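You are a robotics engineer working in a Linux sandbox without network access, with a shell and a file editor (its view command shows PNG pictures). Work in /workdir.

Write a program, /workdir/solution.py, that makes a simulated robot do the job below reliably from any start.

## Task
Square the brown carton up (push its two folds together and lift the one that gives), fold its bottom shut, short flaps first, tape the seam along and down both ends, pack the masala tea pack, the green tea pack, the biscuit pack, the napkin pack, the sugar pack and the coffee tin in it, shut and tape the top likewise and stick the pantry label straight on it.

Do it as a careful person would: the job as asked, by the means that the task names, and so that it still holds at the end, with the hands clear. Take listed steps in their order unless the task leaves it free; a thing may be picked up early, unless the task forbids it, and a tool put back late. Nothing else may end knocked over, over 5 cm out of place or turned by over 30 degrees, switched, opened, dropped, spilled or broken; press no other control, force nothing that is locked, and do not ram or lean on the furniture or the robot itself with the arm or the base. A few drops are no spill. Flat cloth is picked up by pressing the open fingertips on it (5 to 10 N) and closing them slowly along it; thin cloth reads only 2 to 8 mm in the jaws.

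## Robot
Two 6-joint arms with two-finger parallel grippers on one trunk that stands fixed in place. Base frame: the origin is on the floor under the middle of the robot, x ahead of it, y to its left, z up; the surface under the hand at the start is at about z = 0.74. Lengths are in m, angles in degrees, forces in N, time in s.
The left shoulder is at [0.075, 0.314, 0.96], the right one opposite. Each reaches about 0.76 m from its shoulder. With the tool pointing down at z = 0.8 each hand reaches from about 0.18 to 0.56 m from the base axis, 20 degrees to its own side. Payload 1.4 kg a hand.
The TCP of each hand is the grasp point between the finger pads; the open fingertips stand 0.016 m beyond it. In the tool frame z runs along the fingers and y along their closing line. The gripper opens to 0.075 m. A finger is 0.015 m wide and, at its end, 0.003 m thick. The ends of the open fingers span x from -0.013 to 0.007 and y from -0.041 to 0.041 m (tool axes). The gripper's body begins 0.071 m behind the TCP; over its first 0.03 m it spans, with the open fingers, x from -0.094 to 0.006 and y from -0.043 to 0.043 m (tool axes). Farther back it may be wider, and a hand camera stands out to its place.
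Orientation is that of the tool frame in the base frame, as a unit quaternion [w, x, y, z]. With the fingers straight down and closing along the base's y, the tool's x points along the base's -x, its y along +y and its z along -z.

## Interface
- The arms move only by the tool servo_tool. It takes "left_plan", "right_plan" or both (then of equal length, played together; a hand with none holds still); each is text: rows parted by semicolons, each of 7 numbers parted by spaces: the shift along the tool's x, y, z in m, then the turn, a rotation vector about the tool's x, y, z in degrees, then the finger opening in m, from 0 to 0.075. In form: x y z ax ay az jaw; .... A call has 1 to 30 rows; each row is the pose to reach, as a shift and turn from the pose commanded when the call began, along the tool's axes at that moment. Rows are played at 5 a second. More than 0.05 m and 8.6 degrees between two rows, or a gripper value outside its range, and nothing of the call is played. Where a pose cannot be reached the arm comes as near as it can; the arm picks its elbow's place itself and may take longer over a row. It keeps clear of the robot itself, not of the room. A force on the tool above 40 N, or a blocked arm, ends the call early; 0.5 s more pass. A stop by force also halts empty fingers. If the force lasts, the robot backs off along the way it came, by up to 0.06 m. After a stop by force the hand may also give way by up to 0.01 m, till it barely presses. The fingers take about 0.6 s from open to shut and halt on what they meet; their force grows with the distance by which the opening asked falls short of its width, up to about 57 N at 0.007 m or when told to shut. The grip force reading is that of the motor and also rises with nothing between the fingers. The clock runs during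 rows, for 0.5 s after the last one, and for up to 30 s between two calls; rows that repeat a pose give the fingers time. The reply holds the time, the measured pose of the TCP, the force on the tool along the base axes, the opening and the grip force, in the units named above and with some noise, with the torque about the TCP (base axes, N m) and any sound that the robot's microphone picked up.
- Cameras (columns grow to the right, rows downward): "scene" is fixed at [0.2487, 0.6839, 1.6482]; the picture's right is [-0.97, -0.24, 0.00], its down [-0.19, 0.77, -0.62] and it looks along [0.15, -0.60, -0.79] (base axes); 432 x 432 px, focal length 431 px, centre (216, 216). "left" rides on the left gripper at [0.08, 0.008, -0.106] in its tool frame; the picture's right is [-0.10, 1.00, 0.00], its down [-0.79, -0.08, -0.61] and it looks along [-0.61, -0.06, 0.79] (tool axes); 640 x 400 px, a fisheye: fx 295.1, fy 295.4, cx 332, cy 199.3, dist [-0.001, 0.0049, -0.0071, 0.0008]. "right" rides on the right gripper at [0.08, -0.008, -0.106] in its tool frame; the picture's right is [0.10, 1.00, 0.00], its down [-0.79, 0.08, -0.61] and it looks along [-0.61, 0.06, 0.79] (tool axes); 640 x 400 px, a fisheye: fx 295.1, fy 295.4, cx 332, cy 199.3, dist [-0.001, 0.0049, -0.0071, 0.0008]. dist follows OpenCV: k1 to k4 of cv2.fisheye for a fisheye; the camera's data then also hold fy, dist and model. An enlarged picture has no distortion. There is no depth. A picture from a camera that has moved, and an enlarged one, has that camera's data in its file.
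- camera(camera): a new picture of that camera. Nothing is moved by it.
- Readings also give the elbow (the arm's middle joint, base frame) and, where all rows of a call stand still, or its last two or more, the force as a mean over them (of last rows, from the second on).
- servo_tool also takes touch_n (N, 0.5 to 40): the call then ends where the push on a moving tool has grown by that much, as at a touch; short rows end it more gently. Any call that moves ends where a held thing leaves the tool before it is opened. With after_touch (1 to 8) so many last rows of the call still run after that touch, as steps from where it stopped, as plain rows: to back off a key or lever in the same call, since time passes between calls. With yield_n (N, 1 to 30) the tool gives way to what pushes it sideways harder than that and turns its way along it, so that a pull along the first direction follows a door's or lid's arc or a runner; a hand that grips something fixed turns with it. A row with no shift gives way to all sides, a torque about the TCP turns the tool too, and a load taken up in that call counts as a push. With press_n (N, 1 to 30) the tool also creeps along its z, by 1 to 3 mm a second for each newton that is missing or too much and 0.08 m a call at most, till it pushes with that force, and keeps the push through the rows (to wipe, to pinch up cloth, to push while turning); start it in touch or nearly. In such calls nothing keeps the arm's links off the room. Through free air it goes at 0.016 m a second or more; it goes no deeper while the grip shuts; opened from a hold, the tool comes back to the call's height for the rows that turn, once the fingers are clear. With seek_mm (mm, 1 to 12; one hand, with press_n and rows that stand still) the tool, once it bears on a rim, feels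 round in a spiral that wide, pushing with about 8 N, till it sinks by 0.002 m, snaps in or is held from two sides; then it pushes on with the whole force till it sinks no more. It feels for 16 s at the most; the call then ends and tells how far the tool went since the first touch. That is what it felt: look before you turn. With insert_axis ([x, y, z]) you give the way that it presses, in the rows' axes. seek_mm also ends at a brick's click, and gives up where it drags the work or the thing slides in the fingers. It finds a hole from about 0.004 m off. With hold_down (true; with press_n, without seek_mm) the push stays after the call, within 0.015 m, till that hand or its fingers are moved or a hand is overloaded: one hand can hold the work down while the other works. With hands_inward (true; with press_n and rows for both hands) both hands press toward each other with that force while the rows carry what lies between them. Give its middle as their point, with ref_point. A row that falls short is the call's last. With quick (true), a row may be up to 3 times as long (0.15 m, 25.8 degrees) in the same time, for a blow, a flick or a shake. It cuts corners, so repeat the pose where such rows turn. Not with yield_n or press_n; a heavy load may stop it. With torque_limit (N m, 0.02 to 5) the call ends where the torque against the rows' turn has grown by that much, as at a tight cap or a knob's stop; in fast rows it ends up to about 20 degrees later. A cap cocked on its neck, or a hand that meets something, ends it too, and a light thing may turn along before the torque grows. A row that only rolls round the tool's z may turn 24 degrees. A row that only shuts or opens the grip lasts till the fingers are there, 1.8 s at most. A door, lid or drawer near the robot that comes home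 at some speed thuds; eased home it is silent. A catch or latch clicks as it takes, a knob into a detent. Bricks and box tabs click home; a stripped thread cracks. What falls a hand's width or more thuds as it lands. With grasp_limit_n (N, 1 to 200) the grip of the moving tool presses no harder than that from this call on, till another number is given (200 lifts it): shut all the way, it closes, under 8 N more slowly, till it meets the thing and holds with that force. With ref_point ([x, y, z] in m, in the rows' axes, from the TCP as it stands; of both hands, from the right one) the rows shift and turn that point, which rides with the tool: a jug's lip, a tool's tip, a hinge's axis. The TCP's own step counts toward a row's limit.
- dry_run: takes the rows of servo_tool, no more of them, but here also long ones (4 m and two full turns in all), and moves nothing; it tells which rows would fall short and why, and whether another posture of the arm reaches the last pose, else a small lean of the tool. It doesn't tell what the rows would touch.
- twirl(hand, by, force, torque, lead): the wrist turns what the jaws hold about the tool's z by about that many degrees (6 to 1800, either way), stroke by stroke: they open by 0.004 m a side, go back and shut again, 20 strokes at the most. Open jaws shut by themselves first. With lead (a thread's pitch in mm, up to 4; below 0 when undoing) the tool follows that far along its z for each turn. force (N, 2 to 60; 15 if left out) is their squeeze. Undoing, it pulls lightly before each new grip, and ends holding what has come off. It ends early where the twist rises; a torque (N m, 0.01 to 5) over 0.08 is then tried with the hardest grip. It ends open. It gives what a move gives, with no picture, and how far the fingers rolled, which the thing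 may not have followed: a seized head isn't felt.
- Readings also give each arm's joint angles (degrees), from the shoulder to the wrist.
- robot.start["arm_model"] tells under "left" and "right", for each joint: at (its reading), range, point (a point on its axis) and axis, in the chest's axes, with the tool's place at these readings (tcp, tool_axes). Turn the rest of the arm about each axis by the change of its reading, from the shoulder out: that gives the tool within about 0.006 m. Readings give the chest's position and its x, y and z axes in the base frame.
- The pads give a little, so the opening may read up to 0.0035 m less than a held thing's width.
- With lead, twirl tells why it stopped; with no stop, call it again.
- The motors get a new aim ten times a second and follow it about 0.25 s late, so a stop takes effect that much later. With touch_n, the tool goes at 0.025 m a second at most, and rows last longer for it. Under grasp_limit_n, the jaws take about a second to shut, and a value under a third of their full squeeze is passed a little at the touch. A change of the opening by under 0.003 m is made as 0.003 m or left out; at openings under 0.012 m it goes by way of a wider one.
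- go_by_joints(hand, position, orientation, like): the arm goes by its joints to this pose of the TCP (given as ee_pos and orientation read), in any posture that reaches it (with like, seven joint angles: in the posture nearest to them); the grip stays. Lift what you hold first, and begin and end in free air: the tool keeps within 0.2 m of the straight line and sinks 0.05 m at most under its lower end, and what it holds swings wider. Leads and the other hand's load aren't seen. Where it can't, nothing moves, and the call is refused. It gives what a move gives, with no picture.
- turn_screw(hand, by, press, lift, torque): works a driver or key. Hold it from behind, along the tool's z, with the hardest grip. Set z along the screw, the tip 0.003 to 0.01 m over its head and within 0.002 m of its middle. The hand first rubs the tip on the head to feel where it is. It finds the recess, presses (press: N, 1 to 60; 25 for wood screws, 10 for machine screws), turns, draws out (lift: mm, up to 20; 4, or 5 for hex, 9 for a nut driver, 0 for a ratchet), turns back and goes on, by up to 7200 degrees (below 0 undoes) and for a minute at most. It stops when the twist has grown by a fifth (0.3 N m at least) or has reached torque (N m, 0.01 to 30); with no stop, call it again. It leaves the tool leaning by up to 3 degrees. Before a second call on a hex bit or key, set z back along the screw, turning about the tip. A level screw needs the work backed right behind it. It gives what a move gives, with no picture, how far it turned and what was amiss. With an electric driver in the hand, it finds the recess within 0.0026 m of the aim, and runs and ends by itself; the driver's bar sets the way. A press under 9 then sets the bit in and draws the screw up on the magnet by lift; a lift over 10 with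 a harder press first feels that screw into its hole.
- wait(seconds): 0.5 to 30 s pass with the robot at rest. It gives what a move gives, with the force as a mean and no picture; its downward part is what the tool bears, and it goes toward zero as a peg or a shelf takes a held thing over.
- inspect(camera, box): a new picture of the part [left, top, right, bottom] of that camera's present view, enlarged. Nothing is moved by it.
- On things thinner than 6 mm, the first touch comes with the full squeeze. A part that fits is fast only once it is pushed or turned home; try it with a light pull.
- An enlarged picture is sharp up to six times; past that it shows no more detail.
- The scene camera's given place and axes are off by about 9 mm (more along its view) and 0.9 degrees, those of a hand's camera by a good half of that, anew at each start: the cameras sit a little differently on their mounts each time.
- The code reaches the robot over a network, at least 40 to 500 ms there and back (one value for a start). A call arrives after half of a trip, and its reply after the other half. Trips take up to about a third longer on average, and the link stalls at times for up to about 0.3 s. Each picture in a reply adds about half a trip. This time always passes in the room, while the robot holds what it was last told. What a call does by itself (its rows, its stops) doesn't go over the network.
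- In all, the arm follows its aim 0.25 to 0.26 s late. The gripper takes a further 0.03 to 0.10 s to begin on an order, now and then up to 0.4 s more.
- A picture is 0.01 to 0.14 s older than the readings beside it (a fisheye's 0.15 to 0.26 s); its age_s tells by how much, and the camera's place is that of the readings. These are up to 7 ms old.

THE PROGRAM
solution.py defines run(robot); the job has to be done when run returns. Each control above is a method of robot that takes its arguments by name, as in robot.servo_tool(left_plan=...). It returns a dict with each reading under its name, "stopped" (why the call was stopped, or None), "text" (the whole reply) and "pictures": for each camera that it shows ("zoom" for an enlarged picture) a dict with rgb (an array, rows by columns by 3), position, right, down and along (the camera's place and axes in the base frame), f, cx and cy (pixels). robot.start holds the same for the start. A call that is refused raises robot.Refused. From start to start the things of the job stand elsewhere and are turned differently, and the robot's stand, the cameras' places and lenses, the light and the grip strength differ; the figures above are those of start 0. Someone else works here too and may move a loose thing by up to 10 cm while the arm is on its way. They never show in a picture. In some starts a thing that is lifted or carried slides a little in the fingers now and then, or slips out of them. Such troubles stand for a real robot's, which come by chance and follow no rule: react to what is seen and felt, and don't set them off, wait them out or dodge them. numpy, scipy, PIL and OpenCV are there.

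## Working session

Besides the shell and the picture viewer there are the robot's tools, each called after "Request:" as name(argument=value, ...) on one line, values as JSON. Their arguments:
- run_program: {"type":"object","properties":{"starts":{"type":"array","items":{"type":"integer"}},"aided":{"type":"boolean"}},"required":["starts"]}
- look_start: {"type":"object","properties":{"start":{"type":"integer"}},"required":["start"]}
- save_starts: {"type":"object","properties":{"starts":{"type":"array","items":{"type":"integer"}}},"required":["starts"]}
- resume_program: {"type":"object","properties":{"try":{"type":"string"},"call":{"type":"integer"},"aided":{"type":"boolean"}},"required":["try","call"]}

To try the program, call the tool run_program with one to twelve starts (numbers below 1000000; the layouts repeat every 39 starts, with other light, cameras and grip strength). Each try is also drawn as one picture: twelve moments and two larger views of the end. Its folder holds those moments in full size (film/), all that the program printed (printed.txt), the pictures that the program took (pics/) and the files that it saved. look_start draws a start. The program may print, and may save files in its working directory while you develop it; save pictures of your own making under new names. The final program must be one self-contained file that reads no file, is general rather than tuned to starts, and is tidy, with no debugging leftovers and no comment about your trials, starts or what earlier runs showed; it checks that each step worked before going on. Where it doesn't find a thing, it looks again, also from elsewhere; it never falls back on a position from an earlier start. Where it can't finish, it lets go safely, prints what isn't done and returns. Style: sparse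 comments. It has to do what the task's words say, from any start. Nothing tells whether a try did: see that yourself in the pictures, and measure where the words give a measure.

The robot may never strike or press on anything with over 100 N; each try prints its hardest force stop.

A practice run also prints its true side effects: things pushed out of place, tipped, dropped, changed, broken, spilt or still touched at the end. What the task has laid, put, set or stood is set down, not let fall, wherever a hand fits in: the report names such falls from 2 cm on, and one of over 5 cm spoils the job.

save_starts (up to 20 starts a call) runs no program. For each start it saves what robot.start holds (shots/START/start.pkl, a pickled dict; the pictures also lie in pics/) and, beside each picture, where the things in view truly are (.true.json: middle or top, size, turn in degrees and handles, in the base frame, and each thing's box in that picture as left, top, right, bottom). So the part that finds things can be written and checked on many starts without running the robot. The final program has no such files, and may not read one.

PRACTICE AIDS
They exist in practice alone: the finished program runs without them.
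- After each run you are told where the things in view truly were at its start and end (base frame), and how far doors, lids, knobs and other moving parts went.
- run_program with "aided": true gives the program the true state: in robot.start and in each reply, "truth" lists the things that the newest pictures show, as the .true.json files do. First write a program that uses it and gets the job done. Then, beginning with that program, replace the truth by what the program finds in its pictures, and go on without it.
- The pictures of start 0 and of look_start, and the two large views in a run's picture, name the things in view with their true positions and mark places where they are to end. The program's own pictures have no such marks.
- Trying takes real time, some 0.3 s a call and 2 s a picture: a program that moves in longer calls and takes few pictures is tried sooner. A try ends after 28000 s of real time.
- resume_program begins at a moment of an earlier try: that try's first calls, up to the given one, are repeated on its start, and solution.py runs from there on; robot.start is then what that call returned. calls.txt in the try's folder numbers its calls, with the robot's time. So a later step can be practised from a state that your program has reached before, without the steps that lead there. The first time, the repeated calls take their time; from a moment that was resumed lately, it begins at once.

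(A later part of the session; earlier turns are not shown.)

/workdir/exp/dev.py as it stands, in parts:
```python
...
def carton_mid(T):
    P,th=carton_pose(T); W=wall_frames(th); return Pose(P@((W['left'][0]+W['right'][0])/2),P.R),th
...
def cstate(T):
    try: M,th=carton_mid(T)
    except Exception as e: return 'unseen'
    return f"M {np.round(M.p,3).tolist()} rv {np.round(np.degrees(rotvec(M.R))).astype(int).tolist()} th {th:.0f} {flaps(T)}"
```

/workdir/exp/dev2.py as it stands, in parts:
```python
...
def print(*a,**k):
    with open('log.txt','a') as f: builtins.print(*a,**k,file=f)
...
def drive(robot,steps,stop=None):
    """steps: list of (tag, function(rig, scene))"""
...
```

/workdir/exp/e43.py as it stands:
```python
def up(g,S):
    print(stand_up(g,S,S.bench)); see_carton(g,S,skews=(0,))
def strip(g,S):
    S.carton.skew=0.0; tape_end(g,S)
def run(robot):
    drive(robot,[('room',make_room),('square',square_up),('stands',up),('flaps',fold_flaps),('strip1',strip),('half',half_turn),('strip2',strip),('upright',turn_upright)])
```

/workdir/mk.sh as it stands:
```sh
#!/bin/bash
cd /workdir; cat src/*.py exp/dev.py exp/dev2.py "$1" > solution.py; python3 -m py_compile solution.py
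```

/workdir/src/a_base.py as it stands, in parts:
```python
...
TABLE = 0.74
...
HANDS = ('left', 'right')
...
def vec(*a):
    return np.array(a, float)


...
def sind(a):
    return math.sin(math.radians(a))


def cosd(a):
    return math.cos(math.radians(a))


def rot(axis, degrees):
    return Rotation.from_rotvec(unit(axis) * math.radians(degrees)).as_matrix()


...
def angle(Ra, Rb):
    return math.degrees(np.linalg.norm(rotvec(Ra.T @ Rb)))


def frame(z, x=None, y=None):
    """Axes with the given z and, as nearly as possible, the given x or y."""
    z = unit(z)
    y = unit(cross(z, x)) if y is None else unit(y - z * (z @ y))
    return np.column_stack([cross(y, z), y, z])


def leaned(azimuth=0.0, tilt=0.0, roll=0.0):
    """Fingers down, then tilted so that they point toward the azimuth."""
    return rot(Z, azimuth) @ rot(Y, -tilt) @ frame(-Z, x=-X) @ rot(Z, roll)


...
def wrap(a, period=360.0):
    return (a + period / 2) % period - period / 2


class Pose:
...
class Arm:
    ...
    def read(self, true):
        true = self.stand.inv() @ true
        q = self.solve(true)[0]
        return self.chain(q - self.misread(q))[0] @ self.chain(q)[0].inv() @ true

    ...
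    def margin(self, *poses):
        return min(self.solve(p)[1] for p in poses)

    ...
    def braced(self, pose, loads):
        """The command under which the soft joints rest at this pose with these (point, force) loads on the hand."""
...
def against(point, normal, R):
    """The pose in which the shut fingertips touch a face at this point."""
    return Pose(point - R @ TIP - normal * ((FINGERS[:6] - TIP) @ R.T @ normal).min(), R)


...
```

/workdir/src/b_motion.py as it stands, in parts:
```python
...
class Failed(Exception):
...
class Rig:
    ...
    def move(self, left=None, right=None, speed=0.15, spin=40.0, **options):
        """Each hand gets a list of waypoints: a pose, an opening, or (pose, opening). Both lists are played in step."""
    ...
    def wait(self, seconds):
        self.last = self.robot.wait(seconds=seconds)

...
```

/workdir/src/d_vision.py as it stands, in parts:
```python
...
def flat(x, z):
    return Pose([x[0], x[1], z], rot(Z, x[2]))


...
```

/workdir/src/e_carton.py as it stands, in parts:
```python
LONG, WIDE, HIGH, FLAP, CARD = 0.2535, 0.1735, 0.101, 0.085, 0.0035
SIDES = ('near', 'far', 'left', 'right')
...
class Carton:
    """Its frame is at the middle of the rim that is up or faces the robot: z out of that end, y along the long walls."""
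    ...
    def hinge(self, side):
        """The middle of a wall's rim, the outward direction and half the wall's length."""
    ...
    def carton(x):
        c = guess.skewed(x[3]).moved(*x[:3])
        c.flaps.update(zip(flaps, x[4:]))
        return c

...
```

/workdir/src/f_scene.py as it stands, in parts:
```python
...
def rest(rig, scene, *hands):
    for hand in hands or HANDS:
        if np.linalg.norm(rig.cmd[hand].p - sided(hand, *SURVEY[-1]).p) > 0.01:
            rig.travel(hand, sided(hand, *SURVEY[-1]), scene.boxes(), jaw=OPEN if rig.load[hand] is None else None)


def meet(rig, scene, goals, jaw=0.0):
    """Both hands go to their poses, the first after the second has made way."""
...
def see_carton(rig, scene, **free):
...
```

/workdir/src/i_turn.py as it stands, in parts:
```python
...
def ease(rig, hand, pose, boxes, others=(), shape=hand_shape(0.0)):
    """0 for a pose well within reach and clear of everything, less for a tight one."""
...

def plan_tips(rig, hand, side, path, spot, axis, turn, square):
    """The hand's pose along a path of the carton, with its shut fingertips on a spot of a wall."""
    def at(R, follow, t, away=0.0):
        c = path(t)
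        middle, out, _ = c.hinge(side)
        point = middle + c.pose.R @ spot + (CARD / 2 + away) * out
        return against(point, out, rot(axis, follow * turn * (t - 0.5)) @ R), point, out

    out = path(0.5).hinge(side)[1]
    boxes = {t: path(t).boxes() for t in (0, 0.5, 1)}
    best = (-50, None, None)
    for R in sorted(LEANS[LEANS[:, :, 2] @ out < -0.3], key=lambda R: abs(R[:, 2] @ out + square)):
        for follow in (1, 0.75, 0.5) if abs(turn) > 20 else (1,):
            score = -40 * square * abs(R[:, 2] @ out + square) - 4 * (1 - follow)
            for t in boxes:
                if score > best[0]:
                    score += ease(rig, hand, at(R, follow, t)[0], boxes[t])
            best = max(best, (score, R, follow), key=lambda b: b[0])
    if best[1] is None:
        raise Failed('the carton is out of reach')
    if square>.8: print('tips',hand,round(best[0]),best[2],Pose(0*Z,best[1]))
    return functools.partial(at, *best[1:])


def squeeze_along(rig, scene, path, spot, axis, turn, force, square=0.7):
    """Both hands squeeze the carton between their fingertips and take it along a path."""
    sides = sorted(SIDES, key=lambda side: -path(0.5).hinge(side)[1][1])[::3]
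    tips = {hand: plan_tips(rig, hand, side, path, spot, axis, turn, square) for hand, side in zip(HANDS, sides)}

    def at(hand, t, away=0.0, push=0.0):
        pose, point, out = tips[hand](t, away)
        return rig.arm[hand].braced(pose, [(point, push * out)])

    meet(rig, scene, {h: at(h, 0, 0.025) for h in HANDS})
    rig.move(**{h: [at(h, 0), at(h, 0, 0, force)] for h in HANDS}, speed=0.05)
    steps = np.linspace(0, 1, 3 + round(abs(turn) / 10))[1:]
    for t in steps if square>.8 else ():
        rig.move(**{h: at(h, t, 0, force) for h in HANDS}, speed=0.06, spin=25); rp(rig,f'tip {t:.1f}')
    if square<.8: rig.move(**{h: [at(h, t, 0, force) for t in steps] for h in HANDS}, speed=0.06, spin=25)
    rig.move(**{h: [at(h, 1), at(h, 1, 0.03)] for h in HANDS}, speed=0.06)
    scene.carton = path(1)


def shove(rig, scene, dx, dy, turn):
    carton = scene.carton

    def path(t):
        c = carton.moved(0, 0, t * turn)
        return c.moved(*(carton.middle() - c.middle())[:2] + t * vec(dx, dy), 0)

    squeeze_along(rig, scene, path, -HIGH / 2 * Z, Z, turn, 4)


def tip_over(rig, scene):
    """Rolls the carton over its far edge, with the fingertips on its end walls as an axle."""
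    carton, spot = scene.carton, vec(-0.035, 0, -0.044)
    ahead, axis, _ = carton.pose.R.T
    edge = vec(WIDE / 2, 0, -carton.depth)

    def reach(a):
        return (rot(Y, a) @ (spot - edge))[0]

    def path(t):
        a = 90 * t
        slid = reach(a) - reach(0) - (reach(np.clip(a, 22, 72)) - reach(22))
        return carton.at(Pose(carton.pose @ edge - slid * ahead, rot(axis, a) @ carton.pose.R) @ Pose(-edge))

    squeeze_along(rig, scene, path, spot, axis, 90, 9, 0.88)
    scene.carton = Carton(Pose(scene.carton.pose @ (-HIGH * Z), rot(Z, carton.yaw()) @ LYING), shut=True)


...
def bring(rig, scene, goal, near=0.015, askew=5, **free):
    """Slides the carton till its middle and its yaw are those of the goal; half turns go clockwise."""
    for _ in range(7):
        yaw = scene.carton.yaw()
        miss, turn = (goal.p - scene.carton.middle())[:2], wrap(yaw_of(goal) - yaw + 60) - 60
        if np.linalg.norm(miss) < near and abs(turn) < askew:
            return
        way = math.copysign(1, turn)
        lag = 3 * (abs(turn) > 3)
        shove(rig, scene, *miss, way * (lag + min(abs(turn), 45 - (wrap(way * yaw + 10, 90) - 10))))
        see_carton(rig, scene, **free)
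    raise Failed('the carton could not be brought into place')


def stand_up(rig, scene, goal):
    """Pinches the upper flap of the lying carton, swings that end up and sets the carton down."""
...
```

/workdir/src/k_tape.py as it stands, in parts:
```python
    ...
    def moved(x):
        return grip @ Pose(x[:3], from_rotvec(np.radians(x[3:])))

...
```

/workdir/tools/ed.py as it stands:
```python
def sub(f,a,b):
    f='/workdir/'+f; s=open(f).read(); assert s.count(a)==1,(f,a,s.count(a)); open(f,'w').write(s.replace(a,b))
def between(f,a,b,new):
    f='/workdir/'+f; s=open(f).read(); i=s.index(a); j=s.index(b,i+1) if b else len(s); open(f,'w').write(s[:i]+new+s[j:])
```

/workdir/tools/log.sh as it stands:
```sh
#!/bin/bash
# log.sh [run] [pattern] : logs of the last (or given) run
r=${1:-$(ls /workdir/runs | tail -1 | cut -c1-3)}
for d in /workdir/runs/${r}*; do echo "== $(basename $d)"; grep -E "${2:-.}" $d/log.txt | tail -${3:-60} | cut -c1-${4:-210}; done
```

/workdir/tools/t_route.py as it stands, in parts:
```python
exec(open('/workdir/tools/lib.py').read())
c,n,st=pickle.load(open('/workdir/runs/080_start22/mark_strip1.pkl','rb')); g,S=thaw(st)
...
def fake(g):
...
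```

```bash
cd /workdir && grep -E "squeeze|meet" runs/083_start22/trace.txt | cut -c1-130 | head -18; echo; grep -E "tip_over" runs/082_start22/trace.txt | cut -c1-130 | head -7; ls runs/083_start22/film
```

```text
473 t1037 meet>travel l[323,138,896]F[0,0,1]w0 M [0.361, -0.041, 0.876] rv [-126, 3, 126] th 88 bb=90 fb=90 lb=90 rb=90
474 t1040 meet>travel r[298,-207,888]F[2,-2,0]w0 M [0.361, -0.041, 0.876] rv [-126, 3, 126] th 88 bb=90 lb=90 rb=90
475 t1042 tip_over>squeeze_along l[318,108,896]F[1,7,-2]w0 r[295,-178,891]F[1,-8,-2]w0 M [0.361, -0.038, 0.876] rv [-126, 4, 126] 
476 t1043 tip_over>squeeze_along l[316,108,910]F[0,6,0]w0 r[292,-178,907]F[-3,-3,0]w0 M [0.361, -0.038, 0.876] rv [-126, 4, 126] t
477 t1044 tip_over>squeeze_along l[317,108,923]F[1,6,-2]w0 r[295,-179,920]F[-1,-6,-3]w0 M [0.361, -0.038, 0.876] rv [-126, 4, 126]
478 t1045 tip_over>squeeze_along l[324,106,935]F[-2,3,0]w0 r[302,-175,932]F[0,-3,0]w0 M [0.363, -0.035, 0.876] rv [-125, 4, 125] t
479 t1047 tip_over>squeeze_along l[347,97,945]F[-2,-1,0]w0 r[326,-173,941]F[-4,3,0]w0 M [0.369, -0.037, 0.876] rv [-125, 5, 125] t
480 t1048 tip_over>squeeze_along l[373,94,948]F[-3,-1,0]w0 r[353,-173,945]F[1,0,-1]w0 M [0.369, -0.037, 0.876] rv [-125, 5, 125] t
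481 t1050 tip_over>squeeze_along l[401,90,946]F[-6,-2,0]w0 r[382,-171,946]F[-2,2,0]w0 M [0.369, -0.037, 0.876] rv [-125, 5, 125] t
482 t1051 tip_over>squeeze_along l[427,86,943]F[-4,0,0]w0 r[408,-171,943]F[-3,1,2]w0 M [0.376, -0.038, 0.878] rv [-124, 5, 126] th
483 t1052 tip_over>squeeze_along l[455,82,943]F[-4,0,1]w0 r[435,-172,942]F[-4,1,2]w0 M [0.394, -0.04, 0.885] rv [-117, 5, 132] th 
484 t1053 tip_over>squeeze_along l[478,80,940]F[-5,0,3]w0 r[458,-172,939]F[-5,0,5]w0 M [0.413, -0.041, 0.89] rv [-111, 5, 137] th 
485 t1054 tip_over>squeeze_along l[485,81,934]F[-4,2,6]w0 r[464,-173,936]F[-3,-3,7]w0 M [0.417, -0.042, 0.889] rv [-110, 5, 137] t
486 t1055 tip_over>squeeze_along l[492,80,930]F[3,4,8]w0 r[471,-174,933]F[-2,-2,10]w0 M [0.424, -0.042, 0.888] rv [-109, 5, 138] t
487 t1057 tip_over>squeeze_along l[486,129,874]F[0,-1,-1]w0 r[478,-219,927]F[-2,2,10]w0 M [0.442, -0.076, 0.916] rv [-95, -5, 134]

475 t1042 tip_over>squeeze_along l[303,107,882]F[1,6,0]w0 r[281,-176,875]F[1,-8,0]w0 M [0.36, -0.038, 0.876] rv [-126, 4, 125] th 
476 t1043 tip_over>squeeze_along l[309,114,904]F[0,5,-3]w0 r[286,-169,897]F[-4,-2,-1]w0 M [0.368, -0.033, 0.889] rv [-116, 5, 134]
477 t1044 tip_over>squeeze_along l[316,122,924]F[-1,5,0]w0 r[297,-161,918]F[-4,-4,-1]w0 M [0.377, -0.024, 0.899] rv [-100, 3, 146]
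478 t1046 tip_over>squeeze_along l[323,129,939]F[-5,5,-2]w0 r[305,-153,934]F[-3,-5,-1]w0 M [0.381, -0.017, 0.902] rv [-82, 3, 156]
479 t1047 tip_over>squeeze_along l[327,133,952]F[-4,0,-1]w0 r[310,-140,949]F[-3,0,-1]w0 M [0.315, -0.004, 0.832] rv [6, 0, 175] th
480 t1048 tip_over>squeeze_along l[331,131,966]F[-3,-1,-2]w0 r[320,-127,964]F[-4,-1,-2]w0 M [0.305, 0.0, 0.828] rv [0, 0, 176] th 
481 t1049 tip_over>squeeze_along l[339,138,968]F[-3,-1,-1]w0 r[328,-118,965]F[-3,0,-1]w0 M [0.304, 0.0, 0.828] rv [0, 0, 176] th 8
00_681s.png
01_717s.png
02_755s.png
03_800s.png
04_848s.png
05_896s.png
06_896s.png
07_944s.png
08_994s.png
09_1047s.png
10_1105s.png
11_1131s.png
```

```bash
cd /workdir && cat > exp/e44.py <<'EOF'
def fric(g,S):
    for az,tilt,roll,force in ((90,60,0,8),(90,60,0,16),(90,40,0,8),(90,60,30,16),(90,60,-30,8),(65,85,0,8),(90,45,90,8),(90,45,-90,8)):
        c=S.carton
        def at(h,up=0,away=0,push=0):
            s=1 if h=='left' else -1
            m,out,_=c.hinge(h); p=m-0.06*Z+up*Z+(CARD/2+away)*out
            pose=against(p,out,c.pose.R@leaned(-s*az,tilt,s*roll))
            return g.arm[h].braced(pose,[(p,push*out)])
        print('case',az,tilt,roll,force,[round(g.arm[h].margin(at(h),at(h,0,0,force))) for h in HANDS])
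        if min(g.arm[h].margin(at(h),at(h,0,0,force)) for h in HANDS)<3: continue
        meet(g,S,{h:at(h,0,.025) for h in HANDS})
        g.move(**{h:[at(h),at(h,0,0,force)] for h in HANDS},speed=.05)
        def say(t): print('  ',t,[np.round(1000*g.pose(h).p).astype(int).tolist() for h in HANDS],[np.round(g.force(h)).astype(int).tolist() for h in HANDS],cstate(g.robot.now)[:48],g.ended or '')
        say('sq'); g.move(**{h:at(h,.025,0,force) for h in HANDS},speed=.04); say('up'); g.wait(3); say('3s')
        g.move(**{h:[at(h,0,0,force),at(h),at(h,0,.03)] for h in HANDS},speed=.05)
        M=carton_mid(g.robot.T)[0].p
        if np.linalg.norm(M-vec(.361,-.04,.876))>.012: see_carton(g,S)
def run(robot):
    drive(robot,[('strip2',None),('fric',fric)])
EOF
./mk.sh exp/e44.py
```

```text
(no output)
```

Request:
resume_program(try="082_start22", call=472, aided=true)

```text
start 22: the program ran to its end; ended at 1108 s after 33 calls; force stops 0; side effects: none; picture: runs/084_start22/film.png
truly, at the start (base frame, m): masala tea pack middle [0.262, 0.278, 0.76], turned 20.0 degrees; brown carton inside top [0.37, 0.083, 0.828], turned -118.0 degrees; green tea pack middle [0.305, 0.399, 0.76], turned -102.0 degrees; biscuit pack middle [0.47, 0.269, 0.755], turned 77.0 degrees; napkin pack middle [0.578, 0.314, 0.753], turned 2.0 degrees; sugar pack middle [0.415, 0.375, 0.757], turned -99.0 degrees; coffee tin middle [0.554, 0.389, 0.76], turned 28.0 degrees; pantry label middle [0.66, -0.217, 0.815], turned -95.0 degrees; brown carton back bottom flap middle [0.248, -0.045, 0.752], turned to 0.0 degrees (shut 90.0, open 0.0); brown carton back wall middle [0.331, -0.088, 0.752], turned to 178.0 degrees (shut 90.0, open 0.0); brown carton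 front bottom flap middle [0.327, 0.106, 0.742], turned to 0.0 degrees (shut 90.0, open 0.0); brown carton left bottom flap middle [0.349, 0.139, 0.749], turned to 0.0 degrees (shut 90.0, open 0.0); brown carton back top flap middle [0.414, -0.132, 0.752], turned to 0.0 degrees (shut 90.0, open 0.0); brown carton left wall middle [0.429, 0.097, 0.749], turned to 2.0 degrees (shut 90.0, open 0.0); brown carton front top flap middle [0.493, 0.018, 0.742], turned to 0.0 degrees (shut 90.0, open 0.0); brown carton left top flap middle [0.508, 0.056, 0.749], turned to 0.0 degrees (shut 90.0, open 0.0)
truly, at the end (base frame, m): brown carton middle [0.448, -0.038, 0.876], turned 88.0 degrees; masala tea pack middle [0.262, 0.278, 0.76], turned 20.0 degrees; brown carton inside top [0.361, -0.035, 0.921], turned 88.0 degrees; green tea pack middle [0.305, 0.399, 0.76], turned -102.0 degrees; biscuit pack middle [0.47, 0.269, 0.755], turned 77.0 degrees; napkin pack middle [0.578, 0.314, 0.753], turned 2.0 degrees; sugar pack middle [0.415, 0.375, 0.757], turned -99.0 degrees; coffee tin middle [0.554, 0.389, 0.76], turned 28.0 degrees; pantry label middle [0.66, -0.217, 0.815], turned -95.0 degrees; brown carton right wall middle [0.365, 0.094, 0.876], turned to 88.3 degrees (shut 90.0, open 0.0); brown carton left wall middle [0.357, -0.159, 0.876], turned to 88.3 degrees (shut 90.0, open 0.0); brown carton left top flap middle [0.357, -0.159, 0.787], turned to 0.7 degrees (shut 90.0, open 0.0); brown carton right top flap middle [0.365, 0.094, 0.787], turned to 0.0 degrees (shut 90.0, open 0.0); brown carton right bottom flap middle [0.363, 0.051, 0.923], turned to 89.9 degrees (shut 90.0, open 0.0); brown carton left bottom flap middle [0.36, -0.116, 0.923], turned to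 89.9 degrees (shut 90.0, open 0.0); brown carton back bottom flap middle [0.318, -0.029, 0.927], turned to 89.9 degrees (shut 90.0, open 0.0)
truly, parts that move: brown carton back bottom flap turns from 90 (shut) to 0 (open) degrees: 0 at the start, 0 to 90.1 on the way, 89.9 at the end; brown carton back wall turns from 90 (shut) to 0 (open) degrees: 178 at the start, 91.6 to 178 on the way, 91.6 at the end; brown carton front bottom flap turns from 90 (shut) to 0 (open) degrees: 0 at the start, 0 to 90.3 on the way, 90.2 at the end; brown carton left bottom flap turns from 90 (shut) to 0 (open) degrees: 0 at the start, 0 to 90 on the way, 89.9 at the end; brown carton back top flap turns from 90 (shut) to 0 (open) degrees: 0 at the start, 0 to 0 on the way, 0 at the end; brown carton left wall turns from 90 (shut) to 0 (open) degrees: 2 at the start, 2 to 88.4 on the way, 88.3 at the end; brown carton front top flap turns from 90 (shut) to 0 (open) degrees: 0 at the start, 0 to 0 on the way, 0 at the end; brown carton left top flap turns from 90 (shut) to 0 (open) degrees: 0 at the start, 0 to 0.8 on the way, 0.7 at the end
ok fric
```

```bash
cd /workdir && tools/log.sh 084 . 110 170
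```

```text
== 084_start22
resume (np.float64(0.00029999999999996696), '082_start22', 'strip2')
case 90 60 0 8 [22, 21]
   sq [[355, 108, 871], [339, -179, 869]] [[3, 6, -1], [-3, -4, 1]] M [0.361, -0.034, 0.876] rv [-126, 3, 126] th 88 
   up [[354, 108, 893], [340, -178, 890]] [[-1, 6, -2], [1, -6, -2]] M [0.361, -0.034, 0.876] rv [-126, 3, 126] th 88 
   3s [[354, 108, 894], [340, -178, 890]] [[0, 6, -1], [0, -6, -2]] M [0.361, -0.034, 0.876] rv [-126, 3, 126] th 88 
case 90 60 0 16 [17, 15]
   sq [[356, 106, 872], [338, -176, 868]] [[5, 15, -1], [2, -14, -1]] M [0.361, -0.033, 0.876] rv [-126, 3, 126] th 88 
   up [[355, 107, 893], [340, -176, 892]] [[0, 13, -2], [-1, -10, -4]] M [0.361, -0.033, 0.876] rv [-126, 2, 127] th 88 
   3s [[355, 106, 893], [340, -176, 892]] [[0, 13, -1], [0, -12, -1]] M [0.361, -0.033, 0.876] rv [-126, 2, 127] th 88 
case 90 40 0 8 [42, 40]
   sq [[354, 107, 875], [341, -176, 873]] [[-2, 8, 0], [0, -7, -1]] M [0.361, -0.033, 0.876] rv [-126, 2, 127] th 88 
   up [[355, 106, 897], [340, -176, 895]] [[0, 7, -2], [-1, -6, -1]] M [0.361, -0.034, 0.876] rv [-127, 2, 127] th 88 
   3s [[356, 106, 897], [340, -176, 895]] [[0, 7, -1], [0, -6, -1]] M [0.361, -0.034, 0.876] rv [-127, 2, 127] th 88 
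case 90 60 30 16 [12, 2]
case 90 60 -30 8 [23, 21]
   sq [[352, 108, 870], [339, -178, 867]] [[-1, 5, 0], [2, -7, -1]] M [0.361, -0.034, 0.876] rv [-127, 2, 127] th 88 
   up [[353, 108, 894], [337, -178, 891]] [[0, 6, -2], [0, -5, 0]] M [0.361, -0.034, 0.876] rv [-127, 2, 127] th 88 
   3s [[353, 108, 894], [338, -178, 891]] [[0, 6, -1], [0, -7, -1]] M [0.361, -0.034, 0.876] rv [-127, 2, 127] th 88 
case 65 85 0 8 [-7, -12]
case 90 45 90 8 [-48, -54]
case 90 45 -90 8 [37, 36]
   sq [[353, 104, 877], [336, -172, 873]] [[-1, 6, -2], [-5, -5, 0]] M [0.36, -0.032, 0.877] rv [-126, 2, 127] th 88  
   up [[353, 104, 897], [337, -172, 895]] [[0, 8, -2], [-1, -7, -1]] M [0.361, -0.032, 0.898] rv [-126, 2, 127] th 88 
   3s [[353, 104, 897], [338, -172, 895]] [[1, 8, -1], [-1, -7, -1]] M [0.361, -0.032, 0.899] rv [-126, 2, 127] th 88 
[fric call 505 t=1108 real 38]
```

```bash
cd /workdir && cat > exp/e44.py <<'EOF'
def fric(g,S):
    for az,tilt,roll,z in ((90,60,0,.092),(90,40,0,.092),(90,60,-30,.092),(90,60,-60,.092),(90,60,-150,.092),(90,40,-150,.092),(90,40,-120,.092),(90,60,-90,.092),(90,30,-90,.092),(90,45,-90,.035)):
        c=S.carton; force=8
        def at(h,up=0,away=0,push=0):
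            s=1 if h=='left' else -1
            m,out,_=c.hinge(h); p=m-z*Z+up*Z+(CARD/2+away)*out
            pose=against(p,out,c.pose.R@leaned(-s*az,tilt,s*roll))
            return g.arm[h].braced(pose,[(p,push*out)])
        if min(g.arm[h].margin(at(h),at(h,0,0,force)) for h in HANDS)<3: continue
        meet(g,S,{h:at(h,0,.025) for h in HANDS})
        g.move(**{h:[at(h),at(h,0,0,force)] for h in HANDS},speed=.05)
        def st(): return np.array([g.pose(h).p[2] for h in HANDS]+[carton_mid(g.robot.now)[0].p[2]])
        a=st(); g.move(**{h:at(h,.02,0,force) for h in HANDS},speed=.04); b=st(); g.wait(3)
        print(tilt,roll,z,np.round(-c.hinge('left')[1]@at('left').R,2),np.round(1000*(b-a)),np.round(1000*(st()-a)),[round(g.force(h)[1]) for h in HANDS])
        g.move(**{h:[at(h,0,0,force),at(h),at(h,0,.03)] for h in HANDS},speed=.05)
        M=carton_mid(g.robot.T)[0].p
        if np.linalg.norm(M-vec(.361,-.036,.876))>.012: see_carton(g,S)
def run(robot):
    drive(robot,[('strip2',None),('fric',fric)])
EOF
./mk.sh exp/e44.py
```

```text
(no output)
```

Request:
resume_program(try="082_start22", call=472, aided=true)

```text
start 22: the program ran to its end; ended at 1173 s after 62 calls; force stops 0; side effects: none; picture: runs/085_start22/film.png
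truly, at the start (base frame, m): masala tea pack middle [0.262, 0.278, 0.76], turned 20.0 degrees; brown carton inside top [0.37, 0.083, 0.828], turned -118.0 degrees; green tea pack middle [0.305, 0.399, 0.76], turned -102.0 degrees; biscuit pack middle [0.47, 0.269, 0.755], turned 77.0 degrees; napkin pack middle [0.578, 0.314, 0.753], turned 2.0 degrees; sugar pack middle [0.415, 0.375, 0.757], turned -99.0 degrees; coffee tin middle [0.554, 0.389, 0.76], turned 28.0 degrees; pantry label middle [0.66, -0.217, 0.815], turned -95.0 degrees; brown carton back bottom flap middle [0.248, -0.045, 0.752], turned to 0.0 degrees (shut 90.0, open 0.0); brown carton back wall middle [0.331, -0.088, 0.752], turned to 178.0 degrees (shut 90.0, open 0.0); brown carton front bottom flap middle [0.327, 0.106, 0.742], turned to 0.0 degrees (shut 90.0, open 0.0); brown carton left bottom flap middle [0.349, 0.139, 0.749], turned to 0.0 degrees (shut 90.0, open 0.0); brown carton back top flap middle [0.414, -0.132, 0.752], turned to 0.0 degrees (shut 90.0, open 0.0); brown carton left wall middle [0.429, 0.097, 0.749], turned to 2.0 degrees (shut 90.0, open 0.0); brown carton front top flap middle [0.493, 0.018, 0.742], turned to 0.0 degrees (shut 90.0, open 0.0); brown carton left top flap middle [0.508, 0.056, 0.749], turned to 0.0 degrees (shut 90.0, open 0.0)
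truly, at the end (base frame, m): masala tea pack middle [0.262, 0.278, 0.76], turned 20.0 degrees; brown carton inside top [0.362, -0.039, 0.921], turned 88.0 degrees; green tea pack middle [0.305, 0.399, 0.76], turned -102.0 degrees; biscuit pack middle [0.47, 0.269, 0.755], turned 77.0 degrees; napkin pack middle [0.578, 0.314, 0.753], turned 2.0 degrees; sugar pack middle [0.415, 0.375, 0.757], turned -99.0 degrees; coffee tin middle [0.554, 0.389, 0.76], turned 28.0 degrees; pantry label middle [0.66, -0.217, 0.815], turned -95.0 degrees; brown carton left wall middle [0.358, -0.163, 0.876], turned to 88.3 degrees (shut 90.0, open 0.0); brown carton right wall middle [0.366, 0.09, 0.876], turned to 88.3 degrees (shut 90.0, open 0.0); brown carton left bottom flap middle [0.36, -0.12, 0.923], turned to 89.8 degrees (shut 90.0, open 0.0); brown carton right bottom flap middle [0.363, 0.047, 0.923], turned to 89.9 degrees (shut 90.0, open 0.0); brown carton right top flap middle [0.366, 0.09, 0.787], turned to 0.0 degrees (shut 90.0, open 0.0); brown carton left top flap middle [0.358, -0.163, 0.787], turned to 0.7 degrees (shut 90.0, open 0.0); brown carton front bottom flap middle [0.405, -0.04, 0.927], turned to 90.1 degrees (shut 90.0, open 0.0); brown carton back bottom flap middle [0.318, -0.033, 0.927], turned to 89.7 degrees (shut 90.0, open 0.0)
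truly, parts that move: brown carton back bottom flap turns from 90 (shut) to 0 (open) degrees: 0 at the start, 0 to 90.1 on the way, 89.7 at the end; brown carton back wall turns from 90 (shut) to 0 (open) degrees: 178 at the start, 91.6 to 178 on the way, 91.7 at the end; brown carton front bottom flap turns from 90 (shut) to 0 (open) degrees: 0 at the start, 0 to 90.3 on the way, 90.1 at the end; brown carton left bottom flap turns from 90 (shut) to 0 (open) degrees: 0 at the start, 0 to 90 on the way, 89.8 at the end; brown carton back top flap turns from 90 (shut) to 0 (open) degrees: 0 at the start, 0 to 0.4 on the way, 0.4 at the end; brown carton left wall turns from 90 (shut) to 0 (open) degrees: 2 at the start, 2 to 88.4 on the way, 88.3 at the end; brown carton front top flap turns from 90 (shut) to 0 (open) degrees: 0 at the start, 0 to 0 on the way, 0 at the end; brown carton left top flap turns from 90 (shut) to 0 (open) degrees: 0 at the start, 0 to 0.8 on the way, 0.7 at the end
ok fric
```

```bash
cd /workdir && tools/log.sh 085 . 110 170
```

```text
== 085_start22
resume (np.float64(0.00029999999999996696), '082_start22', 'strip2')
60 0 0.092 [-0.5  -0.    0.87] [18. 17.  0.] [18. 17.  0.] [5, -4]
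40 0 0.092 [-0.77 -0.    0.64] [15. 19. 16.] [15. 19. 16.] [11, -12]
60 -30 0.092 [-0.43 -0.25  0.87] [16. 18.  0.] [16. 18.  0.] [5, -5]
60 -60 0.092 [-0.25 -0.43  0.87] [17. 19.  0.] [18. 19.  0.] [5, -6]
60 -150 0.092 [ 0.43 -0.25  0.87] [18. 18.  0.] [18. 19.  0.] [6, -4]
40 -150 0.092 [ 0.66 -0.38  0.64] [17. 18.  0.] [17. 18.  0.] [5, -6]
40 -120 0.092 [ 0.38 -0.66  0.64] [15. 17. 14.] [15. 17. 14.] [6, -5]
60 -90 0.092 [ 0.   -0.5   0.87] [18. 19.  0.] [18. 19.  0.] [5, -4]
30 -90 0.092 [ 0.   -0.87  0.5 ] [16. 16. 15.] [16. 16. 16.] [6, -6]
45 -90 0.035 [ 0.   -0.71  0.71] [16. 16. 16.] [16. 16. 16.] [6, -6]
[fric call 534 t=1173 real 77]
```

```bash
cd /workdir && cat > /tmp/p.py <<'EOF'
import sys; sys.path.insert(0,'/workdir/tools')
from ed import *
between('src/i_turn.py','def plan_tips','    def at(hand, t, away=0.0, push','''def plan_tips(rig, hand, side, path, spot, axis, turn):
    """The hand's pose along a path of the carton, with its shut fingertips on a spot of a wall.
    They grip only with their outer edge, so the closing line lies in the plane of the tool's tilt."""
    def at(R, follow, t, away=0.0):
        c = path(t)
        middle, out, _ = c.hinge(side)
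        point = middle + c.pose.R @ spot + (CARD / 2 + away) * out
        return against(point, out, rot(axis, follow * turn * (t - 0.5)) @ R), point, out

    out = path(0.5).hinge(side)[1]
    boxes = {t: path(t).boxes() for t in (0, 0.5, 1)}
    best = (-50, None, None)
    for follow, off, phase, s in itertools.product((1, 0.8, 0.6), (50, 57, 44), range(-100, 101, 10), (1, -1)):
        R = frame(-cosd(off) * out - sind(off) * rot(out, phase) @ Z, y=s * out)
        score = -abs(off - 50) / 3 - 20 * (1 - follow) - abs(phase) / 100
        for t in boxes:
            if score > best[0]:
                score += ease(rig, hand, at(R, follow, t)[0], boxes[t])
        best = max(best, (score, R, follow), key=lambda b: b[0])
    if best[1] is None:
        raise Failed('the carton is out of reach')
    if best[0]<-3: print('tips',hand,round(best[0]),best[2],Pose(0*Z,best[1]))
    return functools.partial(at, *best[1:])


def squeeze_along(rig, scene, path, spot, axis, turn, force):
    """Both hands squeeze the carton between their fingertips and take it along a path."""
    sides = sorted(SIDES, key=lambda side: -path(0.5).hinge(side)[1][1])[::3]
    tips = {hand: plan_tips(rig, hand, side, path, spot, axis, turn) for hand, side in zip(HANDS, sides)}

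''')
sub('src/i_turn.py',"steps if square>.8 else ()","steps if axis[2]<.5 else ()")
sub('src/i_turn.py',"if square<.8: rig.move","if axis[2]>.5: rig.move")
sub('src/i_turn.py',"axis, 90, 9, 0.88)","axis, 90, 7)")
EOF
python3 /tmp/p.py
./mk.sh exp/e43.py; cat > /tmp/t.py <<'EOF'
exec(open('/workdir/tools/t_route.py').read().split("if __name__")[0])
fake(g); see_carton=lambda *a,**k:None; rp=lambda *a:None
for x,y in ((.35,-.03),(.32,0),(.38,-.05)):
    print(x,y); S.carton=Carton(flat((x,y,0),TABLE+.186),0,dict.fromkeys(SIDES,90)); tip_over(g,S)
for z,shut in ((.186,False),(.108,True)):
    S.carton=Carton(flat((.35,-.03,0),TABLE+z),0,dict.fromkeys(SIDES,90),shut)
    for turn in (-48,-90,-48): print(turn); shove(g,S,0,0,turn)
EOF
python3 /tmp/t.py
```

```text
0.35 -0.03
tips left -20 0.6 [0.0, 0.0, 0.0] x[-0.98, 0.0, -0.17] z[0.12, -0.72, -0.68]
tips right -24 0.6 [0.0, 0.0, 0.0] x[-0.94, 0.0, -0.34] z[0.24, 0.72, -0.65]
0.32 0
tips left -31 0.6 [0.0, 0.0, 0.0] x[-0.98, 0.0, -0.17] z[0.13, -0.64, -0.75]
tips right -29 0.6 [0.0, 0.0, 0.0] x[-1.0, 0.0, 0.0] z[-0.0, 0.72, -0.69]
0.38 -0.05
tips left -8 0.6 [0.0, 0.0, 0.0] x[-0.94, 0.0, -0.34] z[0.26, -0.64, -0.72]
tips right -13 0.6 [0.0, 0.0, 0.0] x[-0.94, -0.0, -0.34] z[0.26, 0.64, -0.72]Traceback (most recent call last):
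  File "/tmp/t.py", line 4, in <module>
    print(x,y); S.carton=Carton(flat((x,y,0),TABLE+.186),0,dict.fromkeys(SIDES,90)); tip_over(g,S)
                                                                                     ~~~~~~~~^^^^^
  File "lib", line 1591, in tip_over
  File "lib", line 1557, in squeeze_along
  File "lib", line 1046, in meet
  File "lib", line 459, in travel
Failed: no free way for the right hand
```

```bash
cd /workdir && cat > /tmp/t.py <<'EOF'
exec(open('/workdir/tools/t_route.py').read().split("if __name__")[0])
fake(g)
def squeeze_along(rig,scene,path,spot,axis,turn,force):
    for hand in HANDS:
        for t in (0,.3,.6,.8,1):
            c=path(t); m,out,_=c.hinge(hand); p=m+c.pose.R@spot+CARD/2*out; row=[]
            for s in (1,-1):
                ok=[ph for ph in range(-120,121,10) if ease(g,hand,against(p,out,frame(-cosd(50)*out-sind(50)*rot(Y,ph)@Z,y=s*out)),c.boxes())>-6]
                row.append((min(ok),max(ok)) if ok else None)
            print(hand,t,np.round(p,3),row)
    scene.carton=path(1)
for x,y in ((.35,-.0),(.38,0)):
    print(x,y); S.carton=Carton(flat((x,y,0),TABLE+.186),0,dict.fromkeys(SIDES,90)); tip_over(g,S)
EOF
python3 /tmp/t.py | grep -v ^right
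```

```text
0.35 -0.0
left 0 [0.315 0.128 0.882] [(-30, 40), None]
left 0.3 [0.331 0.128 0.922] [(-60, 30), None]
left 0.6 [0.418 0.128 0.922] [(-80, 10), None]
left 0.8 [0.472 0.128 0.9  ] [(-80, 10), None]
left 1 [0.472 0.128 0.862] [(-70, 10), None]
0.38 0
left 0 [0.345 0.128 0.882] [(-50, 30), None]
left 0.3 [0.361 0.128 0.922] [(-60, 20), None]
left 0.6 [0.448 0.128 0.922] [(-80, 10), None]
left 0.8 [0.502 0.128 0.9  ] [(-80, 0), None]
left 1 [0.502 0.128 0.862] [(-70, 0), None]
```

```bash
cd /workdir && cat > /tmp/p.py <<'EOF'
import sys; sys.path.insert(0,'/workdir/tools')
from ed import *
f='src/i_turn.py'
sub(f,"def plan_tips(rig, hand, side, path, spot, axis, turn):","def plan_tips(rig, hand, side, path, spot, axis, swings):")
sub(f,"    def at(R, follow, t, away=0.0):","    def at(R, swing, t, away=0.0):")
sub(f,"rot(axis, follow * turn * (t - 0.5)) @ R","rot(axis, np.interp(t, (0, 0.5, 1), swing)) @ R")
sub(f,"for follow, off, phase, s in itertools.product((1, 0.8, 0.6), (50, 57, 44)","for (k, swing), off, phase, s in itertools.product(enumerate(swings), (50, 57, 44)")
sub(f,"- 20 * (1 - follow) -","- 4 * k -")
sub(f,"at(R, follow, t)[0]","at(R, swing, t)[0]")
sub(f,"(score, R, follow)","(score, R, swing)")
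sub(f,"def squeeze_along(rig, scene, path, spot, axis, turn, force):\n    \"\"\"Both hands squeeze the carton between their fingertips and take it along a path.\"\"\"","def squeeze_along(rig, scene, path, spot, axis, swings, force):\n    \"\"\"Both hands squeeze the carton between their fingertips and take it along a path.\n    They turn about the axis by the first of the swings (angles at start, middle and end) that they can.\"\"\"")
sub(f,"path, spot, axis, turn) for hand","path, spot, axis, swings) for hand")
sub(f,"3 + round(abs(turn) / 10))","3 + round(angle(path(0).pose.R, path(1).pose.R) / 10))")
sub(f,"-HIGH / 2 * Z, Z, turn, 4)","-HIGH / 2 * Z, Z, [vec(-turn, 0, turn) * share for share in (0.5, 0.4, 0.3)], 4)")
sub(f,"axis, 90, 7)","axis, [(-lead, 0, 0) for lead in (48, 40, 30)], 7)")
EOF
python3 /tmp/p.py; ./mk.sh exp/e43.py; cat > /tmp/t.py <<'EOF'
exec(open('/workdir/tools/t_route.py').read().split("if __name__")[0])
fake(g); see_carton=lambda *a,**k:None; rp=lambda *a:None; g.width=lambda h:.003
for x,y in ((.35,-.03),(.33,0),(.38,-.05)):
    print(x,y); rest(g,S); S.carton=Carton(flat((x,y,0),TABLE+.186),0,dict.fromkeys(SIDES,90)); tip_over(g,S); stand_up(g,S,S.stowage); print(S.carton.pose)
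for z,shut in ((.186,False),(.108,True)):
    S.carton=Carton(flat((.35,-.03,0),TABLE+z),0,dict.fromkeys(SIDES,90),shut)
    for turn in (-48,-90,-48): print(turn); shove(g,S,0,0,turn)
EOF
python3 /tmp/t.py
```

```text
0.35 -0.03
tips left -4 (-40, 0, 0) [0.0, 0.0, 0.0] x[-0.98, 0.0, 0.17] z[-0.13, -0.64, -0.75]
tips right -4 (-40, 0, 0) [0.0, 0.0, 0.0] x[-0.98, 0.0, 0.17] z[-0.13, 0.64, -0.75]
[0.33, 0.05, 0.848] x[1.0, 0.0, 0.0] z[0.0, 0.0, 1.0]
0.33 0
tips left -8 (-30, 0, 0) [0.0, 0.0, 0.0] x[-0.98, 0.0, 0.17] z[-0.13, -0.64, -0.75]
tips right -7 (-48, 0, 0) [0.0, 0.0, 0.0] x[-0.94, 0.0, 0.34] z[-0.26, 0.64, -0.72]
[0.33, 0.05, 0.848] x[1.0, 0.0, 0.0] z[0.0, 0.0, 1.0]
0.38 -0.05
[0.33, 0.05, 0.848] x[1.0, 0.0, 0.0] z[0.0, 0.0, 1.0]
-48
-90
-48
-48
tips right -4 [ 24.   0. -24.] [0.0, 0.0, 0.0] x[-0.7, 0.31, 0.64] z[-0.19, 0.79, -0.59]
-90
tips left -28 [ 45.   0. -45.] [0.0, 0.0, 0.0] x[-0.76, 0.04, -0.64] z[0.46, -0.67, -0.59]
tips right -20 [ 27.   0. -27.] [0.0, 0.0, 0.0] x[-0.98, 0.05, 0.17] z[-0.1, 0.65, -0.75]Traceback (most recent call last):
  File "/tmp/t.py", line 7, in <module>
    for turn in (-48,-90,-48): print(turn); shove(g,S,0,0,turn)
                                            ~~~~~^^^^^^^^^^^^^^
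  File "lib", line 1575, in shove
  File "lib", line 1558, in squeeze_along
  File "lib", line 1046, in meet
  File "lib", line 459, in travel
Failed: no free way for the left hand
```

```bash
cd /workdir && cat > /tmp/p.py <<'EOF'
import sys; sys.path.insert(0,'/workdir/tools')
from ed import *
f='src/i_turn.py'
sub(f,"best = (-50, None, None)","best = (-25, None, None)")
sub(f,"45 - (wrap(way * yaw + 10, 90) - 10))))","57 - (way * yaw + 12) % 45)))")
sub(f,"for _ in range(7):\n        yaw","for _ in range(9):\n        yaw")
EOF
python3 /tmp/p.py; ./mk.sh exp/e43.py; cat > /tmp/t.py <<'EOF'
exec(open('/workdir/tools/t_route.py').read().split("if __name__")[0])
fake(g); see_carton=lambda *a,**k:None; rp=lambda *a:None; g.width=lambda h:.003
for x,z,shut in ((.35,.186,False),(.35,.108,True),(.38,.108,True)):
    rest(g,S); S.carton=Carton(flat((x,-.03,0),TABLE+z),0,dict.fromkeys(SIDES,90),shut)
    for turn in (-48,-45,-45,-45):
        print(turn)
        try: shove(g,S,0,0,turn)
        except Failed as e: print(e); S.carton=S.carton.moved(0,0,turn); rest(g,S)
EOF
python3 /tmp/t.py
```

```text
-48
-45
-45
-45
-48
tips right -4 [ 24.   0. -24.] [0.0, 0.0, 0.0] x[-0.7, 0.31, 0.64] z[-0.19, 0.79, -0.59]
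-45
-45
-45
-48
-45
-45
-45
```

Request:
resume_program(try="082_start22", call=472, aided=true)

```text
start 22: the program ran to its end; ended at 1095 s after 31 calls; force stops 0; side effects: none; picture: runs/086_start22/film.png
truly, at the start (base frame, m): masala tea pack middle [0.262, 0.278, 0.76], turned 20.0 degrees; brown carton inside top [0.37, 0.083, 0.828], turned -118.0 degrees; green tea pack middle [0.305, 0.399, 0.76], turned -102.0 degrees; biscuit pack middle [0.47, 0.269, 0.755], turned 77.0 degrees; napkin pack middle [0.578, 0.314, 0.753], turned 2.0 degrees; sugar pack middle [0.415, 0.375, 0.757], turned -99.0 degrees; coffee tin middle [0.554, 0.389, 0.76], turned 28.0 degrees; pantry label middle [0.66, -0.217, 0.815], turned -95.0 degrees; brown carton back bottom flap middle [0.248, -0.045, 0.752], turned to 0.0 degrees (shut 90.0, open 0.0); brown carton back wall middle [0.331, -0.088, 0.752], turned to 178.0 degrees (shut 90.0, open 0.0); brown carton front bottom flap middle [0.327, 0.106, 0.742], turned to 0.0 degrees (shut 90.0, open 0.0); brown carton left bottom flap middle [0.349, 0.139, 0.749], turned to 0.0 degrees (shut 90.0, open 0.0); brown carton back top flap middle [0.414, -0.132, 0.752], turned to 0.0 degrees (shut 90.0, open 0.0); brown carton left wall middle [0.429, 0.097, 0.749], turned to 2.0 degrees (shut 90.0, open 0.0); brown carton front top flap middle [0.493, 0.018, 0.742], turned to 0.0 degrees (shut 90.0, open 0.0); brown carton left top flap middle [0.508, 0.056, 0.749], turned to 0.0 degrees (shut 90.0, open 0.0)
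truly, at the end (base frame, m): brown carton middle [0.265, 0.054, 0.792], turned 86.0 degrees; masala tea pack middle [0.262, 0.278, 0.76], turned 20.0 degrees; brown carton inside top [0.351, 0.047, 0.748], turned 86.0 degrees; green tea pack middle [0.305, 0.399, 0.76], turned -102.0 degrees; biscuit pack middle [0.47, 0.269, 0.755], turned 77.0 degrees; napkin pack middle [0.578, 0.314, 0.753], turned 2.0 degrees; sugar pack middle [0.415, 0.375, 0.757], turned -99.0 degrees; coffee tin middle [0.554, 0.389, 0.76], turned 28.0 degrees; pantry label middle [0.66, -0.217, 0.815], turned -95.0 degrees; brown carton right top flap middle [0.361, 0.176, 0.882], turned to 0.0 degrees (shut 90.0, open 0.0); brown carton front top flap middle [0.266, 0.053, 0.886], turned to 1.1 degrees (shut 90.0, open 0.0); brown carton left top flap middle [0.342, -0.077, 0.882], turned to 0.7 degrees (shut 90.0, open 0.0); brown carton back top flap middle [0.439, 0.045, 0.886], turned to -0.7 degrees (shut 90.0, open 0.0); brown carton right wall middle [0.361, 0.176, 0.792], turned to 88.4 degrees (shut 90.0, open 0.0); brown carton left wall middle [0.342, -0.077, 0.792], turned to 88.4 degrees (shut 90.0, open 0.0); brown carton right bottom flap middle [0.359, 0.132, 0.746], turned to 89.9 degrees (shut 90.0, open 0.0)
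truly, parts that move: brown carton back bottom flap turns from 90 (shut) to 0 (open) degrees: 0 at the start, 0 to 90.1 on the way, 90 at the end; brown carton back wall turns from 90 (shut) to 0 (open) degrees: 178 at the start, 91.6 to 178 on the way, 91.6 at the end; brown carton front bottom flap turns from 90 (shut) to 0 (open) degrees: 0 at the start, 0 to 90.3 on the way, 90.3 at the end; brown carton left bottom flap turns from 90 (shut) to 0 (open) degrees: 0 at the start, 0 to 90 on the way, 90 at the end; brown carton back top flap turns from 90 (shut) to 0 (open) degrees: 0 at the start, -7.9 to 0.4 on the way, -0.7 at the end; brown carton left wall turns from 90 (shut) to 0 (open) degrees: 2 at the start, 2 to 88.4 on the way, 88.4 at the end; brown carton front top flap turns from 90 (shut) to 0 (open) degrees: 0 at the start, 0 to 1.3 on the way, 1.1 at the end; brown carton left top flap turns from 90 (shut) to 0 (open) degrees: 0 at the start, 0 to 0.8 on the way, 0.7 at the end
ok upright
```

```bash
cd /workdir && tools/log.sh 086 . 110 170 | sed 's/bb=90 fb=90//; s/lb=90 rb=90//'
```

```text
== 086_start22
resume (np.float64(0.00029999999999996696), '082_start22', 'strip2')
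tips right -8 (-40, 0, 0) [0.0, 0.0, 0.0] x[-0.98, 0.06, 0.17] z[-0.09, 0.65, -0.75]
  tip 0.1 l F[-3, 5, -1] w0.0 r F[-3, -4, -2] w0.0 M [0.359, -0.038, 0.887] rv [-117, 3, 134] th 88 bb=90  
  tip 0.2 l F[-3, 4, -2] w0.0 r F[-4, -5, -2] w0.0 M [0.358, -0.038, 0.895] rv [-107, 3, 142] th 88 bb=90  
  tip 0.3 l F[-4, 4, -2] w0.0 r F[-4, -3, -2] w0.0 M [0.364, -0.038, 0.9] rv [-97, 3, 149] th 88 bb=90  
  tip 0.4 l F[-4, 5, -1] w0.0 r F[-5, -5, -2] w0.0 M [0.388, -0.039, 0.902] rv [-86, 2, 155] th 88 bb=90  
  tip 0.5 l F[2, 5, 0] w0.0 r F[2, -6, -1] w0.0 M [0.411, -0.041, 0.9] rv [-74, 2, 161] th 88 bb=90  
  tip 0.5 l F[-4, 6, -2] w0.0 r F[-6, -3, -2] w0.0 M [0.435, -0.042, 0.896] rv [-64, 2, 166] th 88 bb=90  
  tip 0.6 l F[-7, 5, -2] w0.0 r F[-5, -4, -2] w0.0 M [0.455, -0.042, 0.888] rv [-53, 1, 170] th 88 bb=90  
  tip 0.7 l F[-7, 4, -2] w0.0 r F[-4, -4, -1] w0.0 M [0.476, -0.044, 0.878] rv [-40, 1, 172] th 88 bb=90  
  tip 0.8 l F[0, 5, -1] w0.0 r F[-2, -4, 0] w0.0 M [0.484, -0.044, 0.86] rv [-24, 1, 176] th 88 bb=90  
  tip 0.9 l F[5, 4, 0] w0.0 r F[0, -4, 1] w0.0 M [0.481, -0.045, 0.844] rv [-10, 2, 177] th 88 bb=90  
  tip 1.0 l F[11, 4, 0] w0.0 r F[1, -6, 1] w0.0 M [0.478, -0.045, 0.828] rv [0, 0, 177] th 88 bb=90  
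t1063 c491 see_carton q0.94 at [0.468, -0.043, 0.827] yaw -4.3 err [-11, 2, -2] -1.7 skew 0.0/1.6 [0, 0, 0, 0] rb=90 
  pinched l F[1, -2, 0] w0.003 M [0.491, -0.048, 0.84] rv [29, -1, 175] th 88 bb=90 bt=-8 
  hang l F[-3, 1, -2] w0.003 M [0.349, 0.051, 0.811] rv [122, -7, 130] th 88 bb=90 bt=-2 
  down l F[-1, 0, 1] w0.003 M [0.351, 0.049, 0.8] rv [122, -7, 130] th 88 bb=90 bt=-2 
True
t1093 c502 see_carton q0.88 at [0.338, 0.049, 0.798] yaw -6.2 err [-14, 0, 6] -1.9 skew 0.0/1.6 [0, 0, 0, 0] rb=90 
[upright call 503 t=1095 real 34]
```

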